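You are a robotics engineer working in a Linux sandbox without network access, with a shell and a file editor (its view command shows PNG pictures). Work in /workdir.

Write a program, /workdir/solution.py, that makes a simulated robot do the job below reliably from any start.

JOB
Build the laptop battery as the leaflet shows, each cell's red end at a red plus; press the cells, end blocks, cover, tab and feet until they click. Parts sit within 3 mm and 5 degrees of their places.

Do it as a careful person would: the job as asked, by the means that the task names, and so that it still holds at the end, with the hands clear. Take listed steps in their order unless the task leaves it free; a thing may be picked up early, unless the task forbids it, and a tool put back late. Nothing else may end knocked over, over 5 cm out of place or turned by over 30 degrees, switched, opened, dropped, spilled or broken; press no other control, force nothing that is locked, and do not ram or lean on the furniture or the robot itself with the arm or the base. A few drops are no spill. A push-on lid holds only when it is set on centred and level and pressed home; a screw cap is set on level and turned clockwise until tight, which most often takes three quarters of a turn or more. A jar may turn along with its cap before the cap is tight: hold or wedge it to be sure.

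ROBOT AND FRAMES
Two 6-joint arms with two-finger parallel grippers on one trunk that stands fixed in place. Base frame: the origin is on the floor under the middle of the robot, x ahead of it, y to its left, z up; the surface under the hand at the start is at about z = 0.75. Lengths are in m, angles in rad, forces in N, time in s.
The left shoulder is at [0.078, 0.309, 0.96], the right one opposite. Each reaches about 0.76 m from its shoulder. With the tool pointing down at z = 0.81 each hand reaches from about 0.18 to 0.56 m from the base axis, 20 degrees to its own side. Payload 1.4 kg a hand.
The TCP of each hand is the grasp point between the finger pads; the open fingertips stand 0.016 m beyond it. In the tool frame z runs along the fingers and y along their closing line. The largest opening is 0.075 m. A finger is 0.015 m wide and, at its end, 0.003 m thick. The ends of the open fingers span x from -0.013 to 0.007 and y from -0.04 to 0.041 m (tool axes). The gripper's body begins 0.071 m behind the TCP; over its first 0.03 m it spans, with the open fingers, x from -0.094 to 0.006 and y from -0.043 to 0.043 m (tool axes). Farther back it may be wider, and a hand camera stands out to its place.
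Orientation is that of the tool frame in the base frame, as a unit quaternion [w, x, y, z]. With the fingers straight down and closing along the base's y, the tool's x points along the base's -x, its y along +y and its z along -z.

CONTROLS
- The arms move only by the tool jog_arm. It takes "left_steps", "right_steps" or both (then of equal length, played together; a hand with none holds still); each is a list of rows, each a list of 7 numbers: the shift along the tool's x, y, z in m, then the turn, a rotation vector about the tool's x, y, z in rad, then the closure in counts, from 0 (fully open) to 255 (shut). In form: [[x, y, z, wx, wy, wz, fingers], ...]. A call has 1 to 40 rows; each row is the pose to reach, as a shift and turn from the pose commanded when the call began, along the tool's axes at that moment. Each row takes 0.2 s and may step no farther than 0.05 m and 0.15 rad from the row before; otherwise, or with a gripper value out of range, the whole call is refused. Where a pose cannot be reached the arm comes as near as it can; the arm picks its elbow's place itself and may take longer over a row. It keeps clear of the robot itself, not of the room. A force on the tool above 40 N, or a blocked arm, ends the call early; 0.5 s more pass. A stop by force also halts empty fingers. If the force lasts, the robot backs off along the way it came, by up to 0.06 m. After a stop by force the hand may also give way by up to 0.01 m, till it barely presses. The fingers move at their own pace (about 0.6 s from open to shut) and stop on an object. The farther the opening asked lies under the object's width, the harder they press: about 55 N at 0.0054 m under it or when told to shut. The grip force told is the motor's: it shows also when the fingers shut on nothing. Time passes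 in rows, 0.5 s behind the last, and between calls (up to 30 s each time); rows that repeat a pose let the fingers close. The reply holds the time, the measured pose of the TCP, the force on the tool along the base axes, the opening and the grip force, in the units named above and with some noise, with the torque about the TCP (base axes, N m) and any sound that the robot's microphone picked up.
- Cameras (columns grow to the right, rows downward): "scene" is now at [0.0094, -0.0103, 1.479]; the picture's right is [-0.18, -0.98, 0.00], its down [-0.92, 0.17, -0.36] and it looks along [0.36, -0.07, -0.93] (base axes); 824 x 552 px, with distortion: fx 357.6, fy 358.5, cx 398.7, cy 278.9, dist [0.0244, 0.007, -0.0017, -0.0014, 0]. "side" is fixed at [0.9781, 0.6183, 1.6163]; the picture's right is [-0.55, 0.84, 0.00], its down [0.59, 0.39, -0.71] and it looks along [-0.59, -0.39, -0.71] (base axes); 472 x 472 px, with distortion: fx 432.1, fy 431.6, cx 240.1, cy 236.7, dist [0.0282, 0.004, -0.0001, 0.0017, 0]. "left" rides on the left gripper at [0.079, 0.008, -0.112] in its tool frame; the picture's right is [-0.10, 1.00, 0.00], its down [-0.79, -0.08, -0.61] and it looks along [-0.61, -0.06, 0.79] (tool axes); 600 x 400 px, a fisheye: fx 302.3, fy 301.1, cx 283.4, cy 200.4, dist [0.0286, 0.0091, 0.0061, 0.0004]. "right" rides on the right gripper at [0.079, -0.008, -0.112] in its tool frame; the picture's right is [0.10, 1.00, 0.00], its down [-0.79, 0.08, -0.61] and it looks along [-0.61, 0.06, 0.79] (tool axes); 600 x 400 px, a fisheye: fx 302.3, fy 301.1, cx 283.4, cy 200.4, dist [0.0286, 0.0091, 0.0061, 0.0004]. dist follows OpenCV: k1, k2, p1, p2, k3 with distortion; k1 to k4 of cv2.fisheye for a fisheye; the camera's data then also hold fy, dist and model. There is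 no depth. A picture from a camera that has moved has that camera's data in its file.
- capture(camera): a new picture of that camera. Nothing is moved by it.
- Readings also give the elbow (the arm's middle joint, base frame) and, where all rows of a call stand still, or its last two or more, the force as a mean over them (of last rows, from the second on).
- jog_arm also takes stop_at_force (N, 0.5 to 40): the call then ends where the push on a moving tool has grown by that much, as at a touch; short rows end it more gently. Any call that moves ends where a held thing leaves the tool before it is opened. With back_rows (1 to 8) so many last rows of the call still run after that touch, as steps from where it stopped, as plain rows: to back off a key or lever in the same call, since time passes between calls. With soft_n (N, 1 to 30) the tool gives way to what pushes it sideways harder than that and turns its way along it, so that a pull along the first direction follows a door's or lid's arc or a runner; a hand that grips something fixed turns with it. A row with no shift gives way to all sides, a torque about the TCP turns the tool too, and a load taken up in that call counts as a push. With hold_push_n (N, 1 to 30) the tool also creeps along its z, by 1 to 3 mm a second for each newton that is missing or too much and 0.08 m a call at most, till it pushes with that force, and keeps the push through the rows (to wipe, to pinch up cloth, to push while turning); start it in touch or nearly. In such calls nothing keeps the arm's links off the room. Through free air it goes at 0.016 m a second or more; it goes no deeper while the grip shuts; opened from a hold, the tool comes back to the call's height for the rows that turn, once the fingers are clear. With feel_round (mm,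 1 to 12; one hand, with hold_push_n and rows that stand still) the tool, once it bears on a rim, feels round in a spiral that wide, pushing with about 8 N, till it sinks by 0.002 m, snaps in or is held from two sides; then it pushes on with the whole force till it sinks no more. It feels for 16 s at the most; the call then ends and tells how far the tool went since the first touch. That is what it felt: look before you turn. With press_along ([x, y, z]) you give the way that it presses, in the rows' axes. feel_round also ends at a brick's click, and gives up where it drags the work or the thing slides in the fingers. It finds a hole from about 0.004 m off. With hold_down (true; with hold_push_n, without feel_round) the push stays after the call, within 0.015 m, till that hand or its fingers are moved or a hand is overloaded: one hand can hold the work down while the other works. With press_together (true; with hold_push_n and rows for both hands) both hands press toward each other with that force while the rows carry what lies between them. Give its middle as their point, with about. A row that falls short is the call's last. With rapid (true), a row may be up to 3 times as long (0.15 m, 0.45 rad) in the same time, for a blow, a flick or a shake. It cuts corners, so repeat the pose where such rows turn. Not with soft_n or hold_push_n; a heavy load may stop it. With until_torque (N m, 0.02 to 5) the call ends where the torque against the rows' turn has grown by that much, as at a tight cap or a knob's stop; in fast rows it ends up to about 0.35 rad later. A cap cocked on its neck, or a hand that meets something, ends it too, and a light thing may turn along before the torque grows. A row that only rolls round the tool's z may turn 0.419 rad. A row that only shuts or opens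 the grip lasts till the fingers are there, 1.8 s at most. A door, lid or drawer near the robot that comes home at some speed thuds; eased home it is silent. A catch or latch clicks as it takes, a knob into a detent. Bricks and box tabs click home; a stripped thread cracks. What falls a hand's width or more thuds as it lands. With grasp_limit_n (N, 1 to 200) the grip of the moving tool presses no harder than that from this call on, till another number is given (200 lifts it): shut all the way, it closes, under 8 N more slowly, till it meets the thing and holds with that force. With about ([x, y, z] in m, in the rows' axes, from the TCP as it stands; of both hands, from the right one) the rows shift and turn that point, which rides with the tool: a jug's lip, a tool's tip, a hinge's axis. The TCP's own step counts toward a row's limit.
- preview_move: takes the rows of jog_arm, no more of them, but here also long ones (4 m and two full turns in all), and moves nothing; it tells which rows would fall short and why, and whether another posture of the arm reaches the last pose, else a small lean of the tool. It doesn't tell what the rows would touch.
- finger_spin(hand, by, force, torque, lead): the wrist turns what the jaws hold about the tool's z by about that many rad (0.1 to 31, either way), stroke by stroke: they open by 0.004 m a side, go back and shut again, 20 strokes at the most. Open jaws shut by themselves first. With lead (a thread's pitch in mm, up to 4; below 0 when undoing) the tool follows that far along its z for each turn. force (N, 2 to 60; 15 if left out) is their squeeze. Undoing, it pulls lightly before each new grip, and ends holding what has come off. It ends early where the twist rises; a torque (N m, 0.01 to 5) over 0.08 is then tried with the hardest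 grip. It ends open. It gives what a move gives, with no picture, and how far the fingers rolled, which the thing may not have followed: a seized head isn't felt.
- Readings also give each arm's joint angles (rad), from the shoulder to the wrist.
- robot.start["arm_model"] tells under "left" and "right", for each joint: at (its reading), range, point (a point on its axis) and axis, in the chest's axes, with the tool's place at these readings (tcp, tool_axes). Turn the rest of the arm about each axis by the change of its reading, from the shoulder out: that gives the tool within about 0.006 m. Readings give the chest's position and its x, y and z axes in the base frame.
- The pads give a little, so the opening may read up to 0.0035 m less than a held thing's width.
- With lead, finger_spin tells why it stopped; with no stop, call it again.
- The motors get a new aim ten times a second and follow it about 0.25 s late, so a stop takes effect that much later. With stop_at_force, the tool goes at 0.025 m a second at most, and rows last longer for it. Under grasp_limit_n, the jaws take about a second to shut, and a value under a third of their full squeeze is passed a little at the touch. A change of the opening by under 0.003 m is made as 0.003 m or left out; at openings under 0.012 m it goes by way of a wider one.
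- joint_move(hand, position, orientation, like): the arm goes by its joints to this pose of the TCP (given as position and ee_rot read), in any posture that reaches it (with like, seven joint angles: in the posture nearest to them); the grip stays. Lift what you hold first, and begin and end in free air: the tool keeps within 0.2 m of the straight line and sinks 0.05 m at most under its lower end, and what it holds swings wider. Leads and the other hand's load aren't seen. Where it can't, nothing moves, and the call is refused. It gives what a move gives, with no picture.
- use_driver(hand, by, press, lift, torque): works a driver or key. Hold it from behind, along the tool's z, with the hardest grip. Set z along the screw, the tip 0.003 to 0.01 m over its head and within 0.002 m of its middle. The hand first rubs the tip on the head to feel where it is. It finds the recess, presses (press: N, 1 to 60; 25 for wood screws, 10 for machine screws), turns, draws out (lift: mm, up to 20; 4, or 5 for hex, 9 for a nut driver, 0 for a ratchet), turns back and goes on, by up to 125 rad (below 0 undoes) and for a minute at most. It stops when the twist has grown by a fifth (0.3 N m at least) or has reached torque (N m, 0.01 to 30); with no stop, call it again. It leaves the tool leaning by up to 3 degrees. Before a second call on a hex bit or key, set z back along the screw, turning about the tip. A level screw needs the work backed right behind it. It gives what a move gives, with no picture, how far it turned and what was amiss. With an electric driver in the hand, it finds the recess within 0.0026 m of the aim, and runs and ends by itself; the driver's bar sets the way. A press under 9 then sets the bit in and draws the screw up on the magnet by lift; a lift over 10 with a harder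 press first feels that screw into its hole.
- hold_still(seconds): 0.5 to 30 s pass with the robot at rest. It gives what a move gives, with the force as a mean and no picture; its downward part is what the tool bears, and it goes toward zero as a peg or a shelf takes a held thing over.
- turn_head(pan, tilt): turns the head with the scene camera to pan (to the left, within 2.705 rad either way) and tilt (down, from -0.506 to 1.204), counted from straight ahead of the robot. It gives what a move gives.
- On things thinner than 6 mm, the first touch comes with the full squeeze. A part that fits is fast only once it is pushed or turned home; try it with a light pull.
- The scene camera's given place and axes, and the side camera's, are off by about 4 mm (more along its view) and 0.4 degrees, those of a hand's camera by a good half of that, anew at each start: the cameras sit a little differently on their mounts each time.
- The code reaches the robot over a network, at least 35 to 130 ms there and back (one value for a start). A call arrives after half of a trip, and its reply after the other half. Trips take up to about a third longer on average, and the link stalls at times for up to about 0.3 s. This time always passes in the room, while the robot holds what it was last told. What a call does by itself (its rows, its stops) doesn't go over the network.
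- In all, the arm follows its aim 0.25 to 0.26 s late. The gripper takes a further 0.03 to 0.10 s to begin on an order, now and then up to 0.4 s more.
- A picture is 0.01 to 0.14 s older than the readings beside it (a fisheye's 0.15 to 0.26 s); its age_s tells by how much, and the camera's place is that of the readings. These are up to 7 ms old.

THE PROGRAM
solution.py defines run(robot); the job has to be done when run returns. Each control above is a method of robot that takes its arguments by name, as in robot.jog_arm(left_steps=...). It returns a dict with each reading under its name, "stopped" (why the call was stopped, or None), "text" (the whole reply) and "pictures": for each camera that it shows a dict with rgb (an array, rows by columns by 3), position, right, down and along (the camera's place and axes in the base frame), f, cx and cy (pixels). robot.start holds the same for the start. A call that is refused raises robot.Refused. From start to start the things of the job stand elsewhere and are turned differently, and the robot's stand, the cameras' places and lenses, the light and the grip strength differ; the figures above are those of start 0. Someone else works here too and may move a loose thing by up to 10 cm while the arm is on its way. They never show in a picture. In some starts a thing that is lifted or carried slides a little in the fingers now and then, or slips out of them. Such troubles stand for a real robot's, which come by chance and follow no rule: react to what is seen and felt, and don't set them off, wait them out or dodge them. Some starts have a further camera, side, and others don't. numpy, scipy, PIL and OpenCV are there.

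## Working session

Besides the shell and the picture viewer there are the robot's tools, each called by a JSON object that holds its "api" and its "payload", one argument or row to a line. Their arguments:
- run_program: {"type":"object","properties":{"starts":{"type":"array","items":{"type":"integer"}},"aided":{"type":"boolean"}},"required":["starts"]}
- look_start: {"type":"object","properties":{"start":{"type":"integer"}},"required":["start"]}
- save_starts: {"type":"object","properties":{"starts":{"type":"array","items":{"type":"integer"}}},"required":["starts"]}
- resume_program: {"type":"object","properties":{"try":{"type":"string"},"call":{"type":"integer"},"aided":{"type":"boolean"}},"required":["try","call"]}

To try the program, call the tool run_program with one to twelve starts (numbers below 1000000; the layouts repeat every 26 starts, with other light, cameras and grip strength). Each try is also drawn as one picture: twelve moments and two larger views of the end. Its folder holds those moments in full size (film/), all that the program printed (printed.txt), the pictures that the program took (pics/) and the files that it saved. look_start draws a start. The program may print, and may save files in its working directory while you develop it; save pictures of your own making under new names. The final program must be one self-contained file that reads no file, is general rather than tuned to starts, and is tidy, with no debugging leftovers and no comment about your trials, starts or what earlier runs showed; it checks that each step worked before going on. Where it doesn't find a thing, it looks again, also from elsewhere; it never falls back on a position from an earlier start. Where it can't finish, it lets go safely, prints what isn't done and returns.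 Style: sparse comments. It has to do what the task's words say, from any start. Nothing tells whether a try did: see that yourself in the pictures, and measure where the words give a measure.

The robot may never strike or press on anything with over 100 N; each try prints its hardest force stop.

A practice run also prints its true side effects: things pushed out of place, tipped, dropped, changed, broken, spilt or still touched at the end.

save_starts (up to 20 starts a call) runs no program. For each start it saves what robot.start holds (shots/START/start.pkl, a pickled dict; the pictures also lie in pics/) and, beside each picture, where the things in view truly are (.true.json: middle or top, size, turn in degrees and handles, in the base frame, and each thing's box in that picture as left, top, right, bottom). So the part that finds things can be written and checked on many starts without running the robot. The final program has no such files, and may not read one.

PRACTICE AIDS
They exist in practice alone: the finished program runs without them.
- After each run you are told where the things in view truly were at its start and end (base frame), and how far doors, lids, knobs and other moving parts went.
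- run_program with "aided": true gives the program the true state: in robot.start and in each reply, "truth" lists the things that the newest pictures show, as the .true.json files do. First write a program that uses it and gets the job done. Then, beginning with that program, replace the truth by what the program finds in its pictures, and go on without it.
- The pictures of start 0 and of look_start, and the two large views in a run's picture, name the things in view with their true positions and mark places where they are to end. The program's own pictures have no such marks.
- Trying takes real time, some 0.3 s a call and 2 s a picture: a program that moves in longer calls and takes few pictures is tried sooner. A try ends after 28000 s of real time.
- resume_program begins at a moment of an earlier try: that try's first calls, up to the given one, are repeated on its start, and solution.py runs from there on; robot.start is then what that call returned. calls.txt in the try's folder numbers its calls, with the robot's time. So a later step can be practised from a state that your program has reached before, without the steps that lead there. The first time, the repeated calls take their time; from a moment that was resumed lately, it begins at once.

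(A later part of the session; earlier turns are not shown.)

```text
truly, at the end (base frame, m): red protection board middle [0.604, -0.08, 0.772], turned 84.0 degrees; yellow thermal cutout middle [0.593, -0.178, 0.772], turned -96.0 degrees; green round cell middle [0.583, -0.108, 0.772], turned -95.0 degrees; green round cell middle [0.61, -0.18, 0.772], turned -97.0 degrees; green round cell middle [0.617, -0.111, 0.772], turned -97.0 degrees; green round cell middle [0.624, -0.043, 0.772], turned -95.0 degrees; green round cell middle [0.576, -0.177, 0.772], turned -96.0 degrees; green round cell middle [0.59, -0.039, 0.772], turned -96.0 degrees; blue contact block middle [0.588, -0.225, 0.773], turned -95.0 degrees; white charge gauge middle [0.612, 0.005, 0.773], turned -96.0 degrees; black battery cover middle [0.6, -0.11, 0.779], turned -96.0 degrees; orange release tab middle [0.613, -0.111, 0.79], turned -95.0 degrees; grey battery foot middle [0.609, -0.028, 0.79], turned 82.0 degrees; grey battery foot middle [0.591, -0.191, 0.79], turned 84.0 degrees
truly, parts that move: power button slides from 0 (shut) to 1 (open) mm: -0 at the start, -0 to -0 on the way, -0 at the end; f five key slides from 0 (shut) to 2 (open) mm: -0 at the start, -0 to -0 on the way, -0 at the end; louder button slides from 0 (shut) to 1 (open) mm: -0 at the start, -0 to -0 on the way, -0 at the end; quieter button slides from 0 (shut) to 1 (open) mm: -0 at the start, -0 to -0 on the way, -0 at the end; fan wheel turns from 0 (shut) to 360 (open) degrees: -0 at the start, -0 to -0 on the way, -0 at the end; f two key slides from 0 (shut) to 2 (open) mm: -0 at the start, -0 to -0 on the way, -0 at the end; f one key slides from 0 (shut) to 2 (open) mm: -0 at the start, -0 to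 -0 on the way, -0 at the end; f six key slides from 0 (shut) to 2 (open) mm: -0 at the start, -0 to -0 on the way, -0 at the end
Trouble: the cell 4 is not seated
The battery is built.

start 228: the program ran to its end; ended at 833 s after 444 calls; force stops 0; side effects: none; picture: runs/057_start228/film.png
truly, at the start (base frame, m): red protection board middle [0.516, -0.361, 0.759], turned -151.0 degrees; yellow thermal cutout middle [0.33, -0.317, 0.759], turned -129.0 degrees; green round cell middle [0.296, 0.278, 0.769], turned -48.0 degrees; green round cell middle [0.342, 0.173, 0.769], turned 97.0 degrees; green round cell middle [0.356, 0.265, 0.769], turned 101.0 degrees; green round cell middle [0.4, 0.179, 0.769], turned -83.0 degrees; green round cell middle [0.461, 0.321, 0.769], turned -19.0 degrees; green round cell middle [0.457, 0.186, 0.769], turned -83.0 degrees; blue contact block middle [0.563, -0.263, 0.766], turned 132.0 degrees; white charge gauge middle [0.402, -0.19, 0.767], turned -157.0 degrees; black battery cover middle [0.364, -0.008, 0.768], turned -83.0 degrees; orange release tab middle [0.36, -0.21, 0.765], turned -40.0 degrees; grey battery foot middle [0.304, -0.069, 0.755], turned 73.0 degrees; grey battery foot middle [0.531, -0.064, 0.765], turned -21.0 degrees; battery mat board middle [0.422, -0.001, 0.758], turned -83.0 degrees; grey battery shell middle [0.461, 0.003, 0.768], turned -83.0 degrees
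truly, at the end (base frame, m): red protection board middle [0.458, 0.033, 0.772], turned -83.0 degrees; yellow thermal cutout middle [0.469, -0.064, 0.772], turned -83.0 degrees; green round cell middle [0.47, 0.075, 0.772], turned -83.0 degrees; green round cell middle [0.453, -0.067, 0.772], turned -83.0 degrees; green round cell middle [0.444, 0.002, 0.772], turned -82.0 degrees; green round cell middle [0.479, 0.006, 0.772], turned -83.0 degrees; green round cell middle [0.436, 0.07, 0.772], turned -83.0 degrees; green round cell middle [0.487, -0.062, 0.772], turned -83.0 degrees; blue contact block middle [0.476, -0.111, 0.773], turned 97.0 degrees; white charge gauge middle [0.447, 0.119, 0.773], turned -83.0 degrees; black battery cover middle [0.461, 0.004, 0.779], turned -83.0 degrees; orange release tab middle [0.474, 0.006, 0.79], turned -84.0 degrees; grey battery foot middle [0.471, -0.077, 0.79], turned 96.0 degrees; grey battery foot middle [0.452, 0.085, 0.79], turned -83.0 degrees; battery leaflet middle [0.391, 0.585, 0.883], turned -63.0 degrees; top key middle [0.537, 0.373, 0.774], slid to -0.0 (shut 0.0, open 0.002)
truly, parts that move: top key slides from 0 (shut) to 2 (open) mm: -0 at the start, -0 to -0 on the way, -0 at the end; ins key slides from 0 (shut) to 2 (open) mm: -0 at the start, -0 to -0 on the way, -0 at the end; power button slides from 0 (shut) to 1 (open) mm: -0 at the start, -0 to -0 on the way, -0 at the end; f five key slides from 0 (shut) to 2 (open) mm: -0 at the start, -0 to -0 on the way, -0 at the end; louder button slides from 0 (shut) to 1 (open) mm: -0 at the start, -0 to -0 on the way, -0 at the end; quieter button slides from 0 (shut) to 1 (open) mm: -0 at the start, -0 to -0 on the way, -0 at the end; f one key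 slides from 0 (shut) to 2 (open) mm: -0 at the start, -0 to -0 on the way, -0 at the end; f two key slides from 0 (shut) to 2 (open) mm: -0 at the start, -0 to -0 on the way, -0 at the end
Trouble: the grasp of the block failed
The battery is built.

start 229: the program ran to its end; ended at 986 s after 516 calls; force stops 0; side effects: none; picture: runs/057_start229/film.png
truly, at the start (base frame, m): red protection board middle [0.576, -0.393, 0.769], turned 39.0 degrees; yellow thermal cutout middle [0.389, -0.276, 0.765], turned 178.0 degrees; green round cell middle [0.432, 0.188, 0.769], turned 81.0 degrees; green round cell middle [0.461, 0.059, 0.769], turned 87.0 degrees; green round cell middle [0.523, 0.152, 0.769], turned 87.0 degrees; green round cell middle [0.519, 0.057, 0.769], turned -93.0 degrees; green round cell middle [0.61, 0.179, 0.769], turned -43.0 degrees; green round cell middle [0.598, 0.065, 0.769], turned 109.0 degrees; blue contact block middle [0.375, -0.463, 0.757], turned 61.0 degrees; white charge gauge middle [0.389, -0.168, 0.762], turned -89.0 degrees; black battery cover middle [0.453, -0.123, 0.768], turned -93.0 degrees; orange release tab middle [0.392, -0.362, 0.763], turned 22.0 degrees; grey battery foot middle [0.514, -0.481, 0.755], turned -157.0 degrees; grey battery foot middle [0.402, -0.325, 0.765], turned 176.0 degrees; battery mat board middle [0.511, -0.125, 0.758], turned -93.0 degrees; battery leaflet middle [0.576, 0.458, 0.883], turned -73.0 degrees
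truly, at the end (base frame, m): red protection board middle [0.552, -0.097, 0.772], turned 88.0 degrees; yellow thermal cutout middle [0.548, -0.194, 0.772], turned 87.0 degrees; green round cell middle [0.565, -0.196, 0.772], turned -93.0 degrees; green round cell middle [0.568, -0.127, 0.772], turned -93.0 degrees; green round cell middle [0.534, -0.126, 0.772], turned -93.0 degrees; green round cell middle [0.572, -0.058, 0.772], turned -93.0 degrees; green round cell middle [0.537, -0.057, 0.772], turned -93.0 degrees; green round cell middle [0.531, -0.195, 0.772], turned -93.0 degrees; blue contact block middle [0.546, -0.242, 0.773], turned -93.0 degrees; white charge gauge middle [0.556, -0.011, 0.773], turned -92.0 degrees; black battery cover middle [0.551, -0.127, 0.779], turned -93.0 degrees; orange release tab middle [0.564, -0.127, 0.79], turned -92.0 degrees; grey battery foot middle [0.555, -0.045, 0.79], turned -93.0 degrees; grey battery foot middle [0.547, -0.208, 0.79], turned 88.0 degrees; battery leaflet middle [0.576, 0.458, 0.883], turned -73.0 degrees
truly, parts that move: power button slides from 0 (shut) to 1 (open) mm: -0 at the start, -0 to -0 on the way, -0 at the end; f five key slides from 0 (shut) to 2 (open) mm: -0 at the start, -0 to -0 on the way, -0 at the end; louder button slides from 0 (shut) to 1 (open) mm: -0 at the start, -0 to -0 on the way, -0 at the end; quieter button slides from 0 (shut) to 1 (open) mm: -0 at the start, -0 to -0 on the way, -0 at the end; f one key slides from 0 (shut) to 2 (open) mm: -0 at the start, -0 to -0 on the way, -0 at the end; f two key slides from 0 (shut) to 2 (open) mm: -0 at the start, -0 to -0 on the way, -0 at the end; fan wheel turns from 0 (shut) to 360 (open) degrees: -0 at the start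, -0 to -0 on the way, -0 at the end; f six key slides from 0 (shut) to 2 (open) mm: -0 at the start, -0 to -0 on the way, -0 at the end
Trouble: the grasp of the cell failed
The battery is built.

start 230: the program ran to its end; ended at 955 s after 481 calls; force stops 0; side effects: none; picture: runs/057_start230/film.png
truly, at the start (base frame, m): red protection board middle [0.615, -0.104, 0.76], turned -100.0 degrees; yellow thermal cutout middle [0.381, -0.328, 0.769], turned -17.0 degrees; green round cell middle [0.518, 0.155, 0.769], turned -111.0 degrees; green round cell middle [0.474, 0.082, 0.769], turned 81.0 degrees; green round cell middle [0.546, 0.168, 0.769], turned 81.0 degrees; green round cell middle [0.531, 0.073, 0.769], turned -99.0 degrees; green round cell middle [0.603, 0.159, 0.769], turned -99.0 degrees; green round cell middle [0.588, 0.064, 0.769], turned -99.0 degrees; blue contact block middle [0.484, -0.48, 0.757], turned -83.0 degrees; white charge gauge middle [0.567, -0.437, 0.763], turned 86.0 degrees; black battery cover middle [0.445, -0.098, 0.768], turned -99.0 degrees; orange release tab middle [0.361, -0.263, 0.761], turned -145.0 degrees; grey battery foot middle [0.337, -0.457, 0.755], turned -166.0 degrees; grey battery foot middle [0.407, -0.468, 0.755], turned 71.0 degrees; battery mat board middle [0.502, -0.107, 0.758], turned -99.0 degrees; grey battery shell middle [0.542, -0.113, 0.768], turned -99.0 degrees
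truly, at the end (base frame, m): red protection board middle [0.547, -0.084, 0.772], turned -99.0 degrees; yellow thermal cutout middle [0.531, -0.181, 0.772], turned -99.0 degrees; green round cell middle [0.548, -0.184, 0.772], turned -99.0 degrees; green round cell middle [0.513, -0.179, 0.772], turned -100.0 degrees; green round cell middle [0.524, -0.111, 0.772], turned -100.0 degrees; green round cell middle [0.569, -0.048, 0.772], turned -99.0 degrees; green round cell middle [0.535, -0.043, 0.772], turned -100.0 degrees; green round cell middle [0.558, -0.116, 0.772], turned -99.0 degrees; blue contact block middle [0.523, -0.228, 0.773], turned 81.0 degrees; white charge gauge middle [0.56, 0.001, 0.773], turned 80.0 degrees; black battery cover middle [0.541, -0.114, 0.779], turned -99.0 degrees; orange release tab middle [0.554, -0.116, 0.79], turned -99.0 degrees; grey battery foot middle [0.528, -0.194, 0.79], turned -99.0 degrees; grey battery foot middle [0.554, -0.033, 0.79], turned 79.0 degrees; battery leaflet middle [0.633, 0.465, 0.883], turned -79.0 degrees
truly, parts that move: f five key slides from 0 (shut) to 2 (open) mm: -0 at the start, -0 to -0 on the way, -0 at the end; f four key slides from 0 (shut) to 2 (open) mm: -0 at the start, -0 to -0 on the way, -0 at the end; louder button slides from 0 (shut) to 1 (open) mm: -0 at the start, -0 to -0 on the way, -0 at the end; quieter button slides from 0 (shut) to 1 (open) mm: -0 at the start, -0 to -0 on the way, -0 at the end; fan wheel turns from 0 (shut) to 360 (open) degrees: -0 at the start, -0 to -0 on the way, -0 at the end; f two key slides from 0 (shut) to 2 (open) mm: -0 at the start, -0 to -0 on the way, -0 at the end; f one key slides from 0 (shut) to 2 (open) mm: -0 at the start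, -0 to -0 on the way, -0 at the end; f six key slides from 0 (shut) to 2 (open) mm: -0 at the start, -0 to -0 on the way, -0 at the end
Trouble: the grasp of the cover failed
The battery is built.

start 231: the program ran to its end; ended at 1149 s after 579 calls; force stops 0; side effects: none; picture: runs/057_start231/film.png
truly, at the start (base frame, m): red protection board middle [0.468, -0.092, 0.769], turned 18.0 degrees; yellow thermal cutout middle [0.492, -0.276, 0.759], turned 154.0 degrees; green round cell middle [0.442, 0.367, 0.769], turned -85.0 degrees; green round cell middle [0.41, 0.278, 0.769], turned -10.0 degrees; green round cell middle [0.499, 0.371, 0.769], turned 95.0 degrees; green round cell middle [0.507, 0.275, 0.769], turned -85.0 degrees; green round cell middle [0.557, 0.376, 0.769], turned -85.0 degrees; green round cell middle [0.565, 0.28, 0.769], turned -85.0 degrees; blue contact block middle [0.452, -0.226, 0.767], turned 107.0 degrees; white charge gauge middle [0.537, -0.263, 0.757], turned -8.0 degrees; black battery cover middle [0.464, 0.09, 0.768], turned -85.0 degrees; orange release tab middle [0.431, -0.148, 0.763], turned 45.0 degrees; grey battery foot middle [0.652, 0.009, 0.758], turned -54.0 degrees; grey battery foot middle [0.584, -0.282, 0.755], turned 83.0 degrees; battery mat board middle [0.522, 0.094, 0.758], turned -85.0 degrees; battery leaflet middle [0.517, 0.688, 0.883], turned -67.0 degrees
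truly, at the end (base frame, m): red protection board middle [0.559, 0.127, 0.772], turned -85.0 degrees; yellow thermal cutout middle [0.567, 0.029, 0.772], turned 95.0 degrees; green round cell middle [0.579, 0.098, 0.772], turned -86.0 degrees; green round cell middle [0.544, 0.095, 0.772], turned -87.0 degrees; green round cell middle [0.55, 0.026, 0.772], turned -85.0 degrees; green round cell middle [0.539, 0.164, 0.772], turned -86.0 degrees; green round cell middle [0.573, 0.167, 0.772], turned -86.0 degrees; green round cell middle [0.584, 0.029, 0.772], turned -86.0 degrees; blue contact block middle [0.57, -0.019, 0.773], turned 95.0 degrees; white charge gauge middle [0.552, 0.212, 0.773], turned 94.0 degrees; black battery cover middle [0.561, 0.097, 0.779], turned -86.0 degrees; orange release tab middle [0.574, 0.098, 0.79], turned 94.0 degrees; grey battery foot middle [0.568, 0.015, 0.79], turned -88.0 degrees; grey battery foot middle [0.555, 0.178, 0.79], turned -86.0 degrees; battery leaflet middle [0.517, 0.688, 0.883], turned -67.0 degrees
truly, parts that move: f five key slides from 0 (shut) to 2 (open) mm: -0 at the start, -0 to -0 on the way, -0 at the end; f four key slides from 0 (shut) to 2 (open) mm: -0 at the start, -0 to -0 on the way, -0 at the end; louder button slides from 0 (shut) to 1 (open) mm: -0 at the start, -0 to -0 on the way, -0 at the end; quieter button slides from 0 (shut) to 1 (open) mm: -0 at the start, -0 to -0 on the way, -0 at the end; fan wheel turns from 0 (shut) to 360 (open) degrees: -0 at the start, -0 to -0 on the way, -0 at the end; f two key slides from 0 (shut) to 2 (open) mm: -0 at the start, -0 to -0 on the way, -0 at the end; f one key slides from 0 (shut) to 2 (open) mm: -0 at the start, -0 to -0 on the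 way, -0 at the end; scr key slides from 0 (shut) to 2 (open) mm: -0 at the start, -0 to -0 on the way, -0 at the end
Trouble: the grasp of the foot failed
Trouble: something is in the way of the right hand
Trouble: something is in the way of the right hand
The battery is built.

start 232: the program ran to its end; ended at 726 s after 391 calls; force stops 0; side effects: none; picture: runs/057_start232/film.png
truly, at the start (base frame, m): red protection board middle [0.513, -0.213, 0.769], turned -90.0 degrees; yellow thermal cutout middle [0.363, -0.408, 0.759], turned -141.0 degrees; green round cell middle [0.355, 0.234, 0.769], turned -89.0 degrees; green round cell middle [0.357, 0.138, 0.769], turned 91.0 degrees; green round cell middle [0.413, 0.235, 0.769], turned 91.0 degrees; green round cell middle [0.415, 0.139, 0.769], turned -89.0 degrees; green round cell middle [0.507, 0.227, 0.769], turned -105.0 degrees; green round cell middle [0.473, 0.14, 0.769], turned -89.0 degrees; blue contact block middle [0.415, -0.315, 0.767], turned 75.0 degrees; white charge gauge middle [0.304, -0.173, 0.763], turned -39.0 degrees; black battery cover middle [0.361, -0.044, 0.768], turned -89.0 degrees; orange release tab middle [0.339, -0.262, 0.765], turned 145.0 degrees; grey battery foot middle [0.598, -0.406, 0.755], turned 127.0 degrees; grey battery foot middle [0.536, -0.033, 0.761], turned -92.0 degrees; battery mat board middle [0.419, -0.043, 0.758], turned -89.0 degrees; grey battery shell middle [0.459, -0.042, 0.768], turned -89.0 degrees
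truly, at the end (base frame, m): red protection board middle [0.458, -0.012, 0.772], turned -89.0 degrees; yellow thermal cutout middle [0.459, -0.11, 0.772], turned -89.0 degrees; green round cell middle [0.477, -0.111, 0.772], turned -89.0 degrees; green round cell middle [0.443, -0.111, 0.772], turned -90.0 degrees; green round cell middle [0.441, -0.042, 0.772], turned -89.0 degrees; green round cell middle [0.475, 0.027, 0.772], turned -89.0 degrees; green round cell middle [0.44, 0.027, 0.772], turned -89.0 degrees; green round cell middle [0.476, -0.042, 0.772], turned -89.0 degrees; blue contact block middle [0.461, -0.157, 0.773], turned 91.0 degrees; white charge gauge middle [0.456, 0.074, 0.773], turned 92.0 degrees; black battery cover middle [0.459, -0.042, 0.779], turned -89.0 degrees; orange release tab middle [0.472, -0.042, 0.79], turned 92.0 degrees; grey battery foot middle [0.46, -0.124, 0.79], turned -89.0 degrees; grey battery foot middle [0.457, 0.04, 0.79], turned -89.0 degrees; battery leaflet middle [0.447, 0.543, 0.883], turned -69.0 degrees; top key middle [0.572, 0.319, 0.774], slid to -0.0 (shut 0.0, open 0.002)
truly, parts that move: brk key slides from 0 (shut) to 2 (open) mm: -0 at the start, -0 to -0 on the way, -0 at the end; top key slides from 0 (shut) to 2 (open) mm: -0 at the start, -0 to -0 on the way, -0 at the end; pgup key slides from 0 (shut) to 2 (open) mm: -0 at the start, -0 to -0 on the way, -0 at the end; power button slides from 0 (shut) to 1 (open) mm: -0 at the start, -0 to -0 on the way, -0 at the end; f five key slides from 0 (shut) to 2 (open) mm: -0 at the start, -0 to -0 on the way, -0 at the end; louder button slides from 0 (shut) to 1 (open) mm: -0 at the start, -0 to -0 on the way, -0 at the end; quieter button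 slides from 0 (shut) to 1 (open) mm: -0 at the start, -0 to -0 on the way, -0 at the end; f one key slides from 0 (shut) to 2 (open) mm: -0 at the start, -0 to -0 on the way, -0 at the end
The battery is built.

start 233: the program ran to its end; ended at 822 s after 448 calls; force stops 0; side effects: none; picture: runs/057_start233/film.png
truly, at the start (base frame, m): red protection board middle [0.477, -0.183, 0.759], turned 80.0 degrees; yellow thermal cutout middle [0.24, -0.202, 0.769], turned -90.0 degrees; green round cell middle [0.379, 0.224, 0.769], turned -102.0 degrees; green round cell middle [0.359, 0.131, 0.769], turned 78.0 degrees; green round cell middle [0.436, 0.212, 0.769], turned 78.0 degrees; green round cell middle [0.415, 0.118, 0.769], turned -102.0 degrees; green round cell middle [0.492, 0.2, 0.769], turned -102.0 degrees; green round cell middle [0.472, 0.106, 0.769], turned -102.0 degrees; blue contact block middle [0.345, -0.24, 0.767], turned -30.0 degrees; white charge gauge middle [0.432, -0.282, 0.767], turned -137.0 degrees; black battery cover middle [0.32, -0.047, 0.768], turned -102.0 degrees; orange release tab middle [0.246, -0.092, 0.757], turned -122.0 degrees; grey battery foot middle [0.255, -0.019, 0.755], turned 34.0 degrees; grey battery foot middle [0.225, -0.346, 0.765], turned -13.0 degrees; grey battery shell middle [0.416, -0.068, 0.768], turned -102.0 degrees; battery mat board middle [0.377, -0.06, 0.758], turned -102.0 degrees
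truly, at the end (base frame, m): red protection board middle [0.422, -0.039, 0.772], turned 78.0 degrees; yellow thermal cutout middle [0.401, -0.135, 0.772], turned -103.0 degrees; green round cell middle [0.447, -0.004, 0.772], turned -102.0 degrees; green round cell middle [0.384, -0.132, 0.772], turned -102.0 degrees; green round cell middle [0.399, -0.065, 0.772], turned -102.0 degrees; green round cell middle [0.433, -0.072, 0.772], turned -102.0 degrees; green round cell middle [0.413, 0.003, 0.772], turned -102.0 degrees; green round cell middle [0.418, -0.139, 0.772], turned -103.0 degrees; blue contact block middle [0.391, -0.181, 0.773], turned 78.0 degrees; white charge gauge middle [0.44, 0.045, 0.773], turned -103.0 degrees; black battery cover middle [0.416, -0.068, 0.779], turned -102.0 degrees; orange release tab middle [0.428, -0.071, 0.79], turned 79.0 degrees; grey battery foot middle [0.433, 0.012, 0.79], turned 79.0 degrees; grey battery foot middle [0.398, -0.148, 0.79], turned 78.0 degrees; battery leaflet middle [0.54, 0.504, 0.883], turned -82.0 degrees; copper heat sink middle [0.529, -0.331, 0.766], turned -104.0 degrees
truly, parts that move: power button slides from 0 (shut) to 1 (open) mm: -0 at the start, -0 to -0 on the way, -0 at the end; f five key slides from 0 (shut) to 2 (open) mm: -0 at the start, -0 to -0 on the way, -0 at the end; louder button slides from 0 (shut) to 1 (open) mm: -0 at the start, -0 to -0 on the way, -0 at the end; quieter button slides from 0 (shut) to 1 (open) mm: -0 at the start, -0 to -0 on the way, -0 at the end; fan wheel turns from 0 (shut) to 360 (open) degrees: -0 at the start, -0 to -0 on the way, -0 at the end; front right heat sink screw turns from 0 (shut) to 2320 (open) degrees: 0 at the start, 0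 to 0 on the way, 0 at the end; front left heat sink screw turns from 0 (shut) to 2320 (open) degrees: 0 at the start, 0 to 0 on the way, 0 at the end; f one key slides from 0 (shut) to 2 (open) mm: -0 at the start, -0 to -0 on the way, -0 at the end
The battery is built.

start 234: the program ran to its end; ended at 810 s after 432 calls; force stops 0; side effects: none; picture: runs/057_start234/film.png
truly, at the start (base frame, m): red protection board middle [0.422, -0.228, 0.769], turned -153.0 degrees; yellow thermal cutout middle [0.471, -0.338, 0.754], turned 88.0 degrees; green round cell middle [0.431, 0.255, 0.769], turned -104.0 degrees; green round cell middle [0.408, 0.162, 0.769], turned 76.0 degrees; green round cell middle [0.488, 0.241, 0.769], turned 76.0 degrees; green round cell middle [0.464, 0.148, 0.769], turned -104.0 degrees; green round cell middle [0.544, 0.227, 0.769], turned -104.0 degrees; green round cell middle [0.52, 0.134, 0.769], turned -104.0 degrees; blue contact block middle [0.337, -0.332, 0.767], turned 153.0 degrees; white charge gauge middle [0.326, -0.382, 0.757], turned -95.0 degrees; black battery cover middle [0.314, -0.025, 0.768], turned -103.0 degrees; orange release tab middle [0.241, -0.318, 0.763], turned 23.0 degrees; grey battery foot middle [0.523, -0.031, 0.765], turned -21.0 degrees; grey battery foot middle [0.297, -0.249, 0.765], turned -88.0 degrees; battery leaflet middle [0.601, 0.529, 0.883], turned -84.0 degrees; fan wheel middle [0.546, -0.354, 0.766], turned to -0.0 degrees (shut 0.0, open 360.0)
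truly, at the end (base frame, m): red protection board middle [0.467, -0.01, 0.772], turned -104.0 degrees; yellow thermal cutout middle [0.442, -0.105, 0.772], turned 76.0 degrees; green round cell middle [0.459, -0.109, 0.772], turned -104.0 degrees; green round cell middle [0.426, -0.101, 0.772], turned -103.0 degrees; green round cell middle [0.442, -0.034, 0.772], turned -104.0 degrees; green round cell middle [0.493, 0.025, 0.772], turned -104.0 degrees; green round cell middle [0.459, 0.033, 0.772], turned -104.0 degrees; green round cell middle [0.476, -0.042, 0.772], turned -104.0 degrees; blue contact block middle [0.431, -0.15, 0.773], turned -105.0 degrees; white charge gauge middle [0.487, 0.074, 0.773], turned 77.0 degrees; black battery cover middle [0.459, -0.038, 0.779], turned -104.0 degrees; orange release tab middle [0.472, -0.041, 0.79], turned 75.0 degrees; grey battery foot middle [0.439, -0.118, 0.79], turned -105.0 degrees; grey battery foot middle [0.479, 0.041, 0.79], turned -104.0 degrees; copper heat sink middle [0.563, -0.305, 0.766], turned -106.0 degrees; fan wheel middle [0.546, -0.354, 0.766], turned to -0.0 degrees (shut 0.0, open 360.0)
truly, parts that move: fan wheel turns from 0 (shut) to 360 (open) degrees: -0 at the start, -0 to -0 on the way, -0 at the end; power button slides from 0 (shut) to 1 (open) mm: -0 at the start, -0 to -0 on the way, -0 at the end; louder button slides from 0 (shut) to 1 (open) mm: -0 at the start, -0 to -0 on the way, -0 at the end; quieter button slides from 0 (shut) to 1 (open) mm: -0 at the start, -0 to -0 on the way, -0 at the end; f one key slides from 0 (shut) to 2 (open) mm: -0 at the start, -0 to -0 on the way, -0 at the end; f two key slides from 0 (shut) to 2 (open) mm: -0 at the start, -0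 to -0 on the way, -0 at the end; front right heat sink screw turns from 0 (shut) to 2320 (open) degrees: 0 at the start, 0 to 0 on the way, 0 at the end; f six key slides from 0 (shut) to 2 (open) mm: -0 at the start, -0 to -0 on the way, -0 at the end
The battery is built.

start 235: the program ran to its end; ended at 848 s after 455 calls; force stops 2, the hardest at 40 N; side effects: none; picture: runs/057_start235/film.png
truly, at the start (base frame, m): red protection board middle [0.522, -0.286, 0.769], turned -8.0 degrees; yellow thermal cutout middle [0.352, -0.237, 0.769], turned 107.0 degrees; green round cell middle [0.374, 0.28, 0.769], turned -88.0 degrees; green round cell middle [0.343, 0.181, 0.769], turned 86.0 degrees; green round cell middle [0.432, 0.281, 0.769], turned 92.0 degrees; green round cell middle [0.434, 0.185, 0.769], turned -88.0 degrees; green round cell middle [0.49, 0.283, 0.769], turned -88.0 degrees; green round cell middle [0.515, 0.189, 0.771], turned 150.0 degrees; blue contact block middle [0.433, -0.308, 0.767], turned 14.0 degrees; white charge gauge middle [0.316, -0.034, 0.757], turned 172.0 degrees; black battery cover middle [0.381, 0.002, 0.768], turned -88.0 degrees; orange release tab middle [0.471, -0.363, 0.755], turned 172.0 degrees; grey battery foot middle [0.313, 0.063, 0.755], turned 157.0 degrees; grey battery foot middle [0.439, -0.184, 0.765], turned -178.0 degrees; battery mat board middle [0.439, 0.003, 0.758], turned -88.0 degrees; battery leaflet middle [0.462, 0.59, 0.883], turned -68.0 degrees
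truly, at the end (base frame, m): red protection board middle [0.478, 0.034, 0.772], turned 92.0 degrees; yellow thermal cutout middle [0.481, -0.063, 0.772], turned 92.0 degrees; green round cell middle [0.496, 0.006, 0.772], turned -88.0 degrees; green round cell middle [0.464, -0.064, 0.772], turned -88.0 degrees; green round cell middle [0.462, 0.005, 0.772], turned -88.0 degrees; green round cell middle [0.494, 0.075, 0.772], turned -88.0 degrees; green round cell middle [0.498, -0.063, 0.772], turned -89.0 degrees; green round cell middle [0.46, 0.074, 0.772], turned -89.0 degrees; blue contact block middle [0.483, -0.11, 0.773], turned 92.0 degrees; white charge gauge middle [0.476, 0.121, 0.773], turned 91.0 degrees; black battery cover middle [0.479, 0.005, 0.779], turned -88.0 degrees; orange release tab middle [0.492, 0.005, 0.79], turned 90.0 degrees; grey battery foot middle [0.481, -0.077, 0.79], turned -90.0 degrees; grey battery foot middle [0.477, 0.087, 0.79], turned 90.0 degrees; battery leaflet middle [0.462, 0.59, 0.883], turned -68.0 degrees; top key middle [0.589, 0.366, 0.774], slid to -0.0 (shut 0.0, open 0.002)
truly, parts that move: top key slides from 0 (shut) to 2 (open) mm: -0 at the start, -0 to -0 on the way, -0 at the end; prt key slides from 0 (shut) to 2 (open) mm: -0 at the start, -0 to -0 on the way, -0 at the end; f five key slides from 0 (shut) to 2 (open) mm: -0 at the start, -0 to -0 on the way, -0 at the end; f four key slides from 0 (shut) to 2 (open) mm: -0 at the start, -0 to -0 on the way, -0 at the end; louder button slides from 0 (shut) to 1 (open) mm: -0 at the start, -0 to -0 on the way, -0 at the end; quieter button slides from 0 (shut) to 1 (open) mm: -0 at the start, -0 to -0 on the way, -0 at the end; f two key slides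 from 0 (shut) to 2 (open) mm: -0 at the start, -0 to -0 on the way, -0 at the end; f one key slides from 0 (shut) to 2 (open) mm: -0 at the start, -0 to -0 on the way, -0 at the end
Trouble: the left arm stopped short: stopped in row 4 (left hand): the held thing left the tool; the commanded pose is now the measured one
Trouble: the right arm stopped short: stopped in row 4 (right hand): the held thing left the tool; the commanded pose is now the measured one
The battery is built.
```

```bash
cd /workdir && cmp solution.py runs/057_start235/solution.py && cmp solution.py runs/056_start212/solution.py && echo "delivered file = tested file"; grep -nE "open\(|pickle|truth|note\(|dbg|imwrite" solution.py; head -16 solution.py; echo slips: $(grep -l "held thing left" runs/05[67]_*/printed.txt | wc -l); echo built: $(grep -l "is built" runs/05[67]_*/printed.txt | wc -l); echo retried: $(grep -lE "grasp of|not go in|not seated|not under|in the way" runs/05[67]_*/printed.txt | wc -l)
```

```text
delivered file = tested file
"""Builds the laptop battery of the leaflet with two arms.

Lengths are in mm. The work frame has its origin on the mat under the middle of the
shell: x runs along the shell toward the blue block, y away from the robot, z up.
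"""
import contextlib
import copy
import functools
import itertools

import cv2
import numpy as np
from scipy import ndimage
from scipy.spatial import ConvexHull
from scipy.spatial.transform import Rotation

slips: 5
built: 24
retried: 11
```

View /workdir/runs/057_start231/film.png

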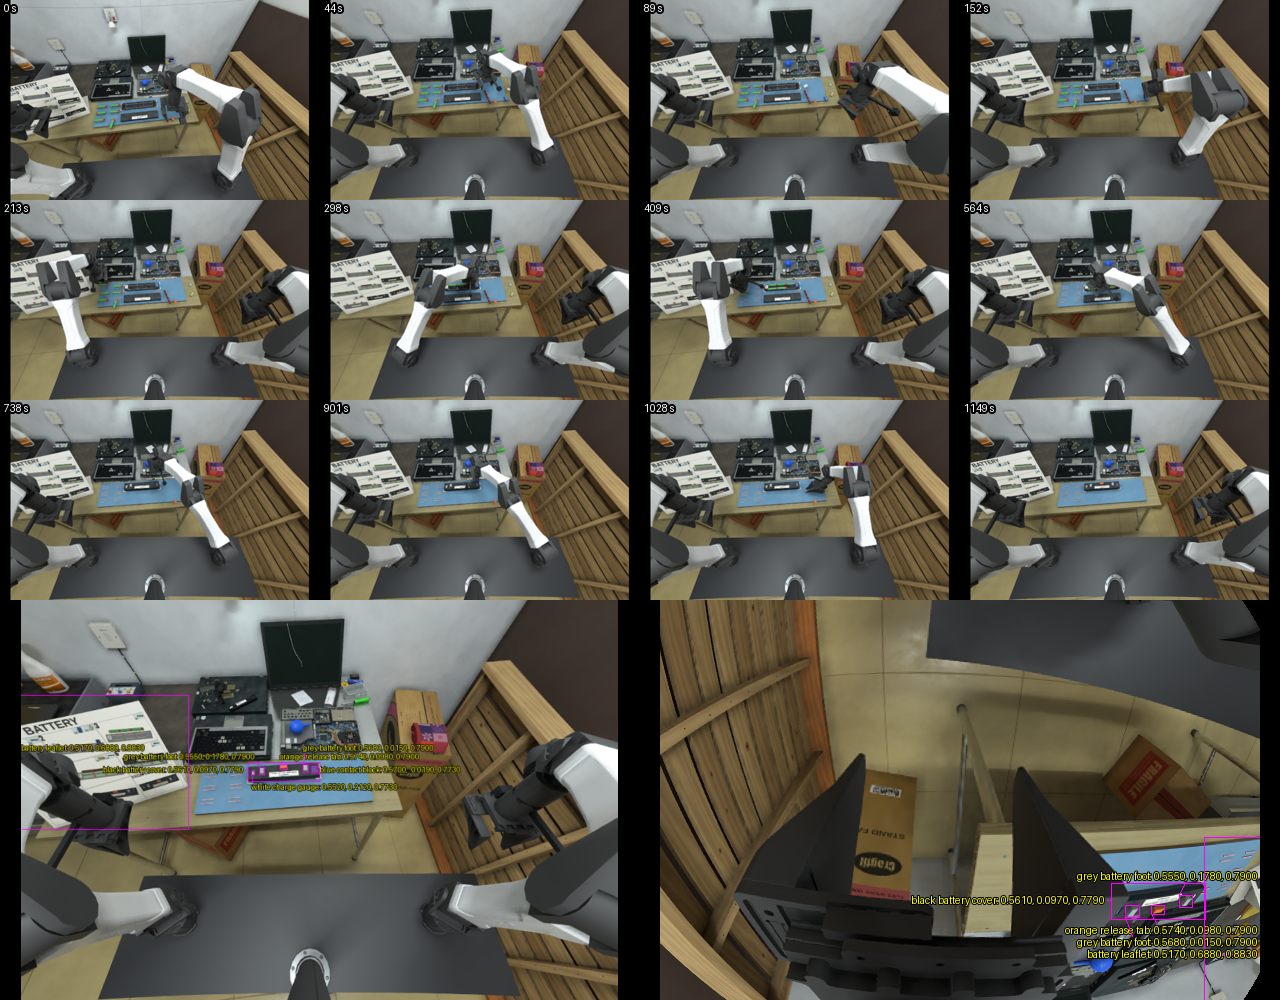

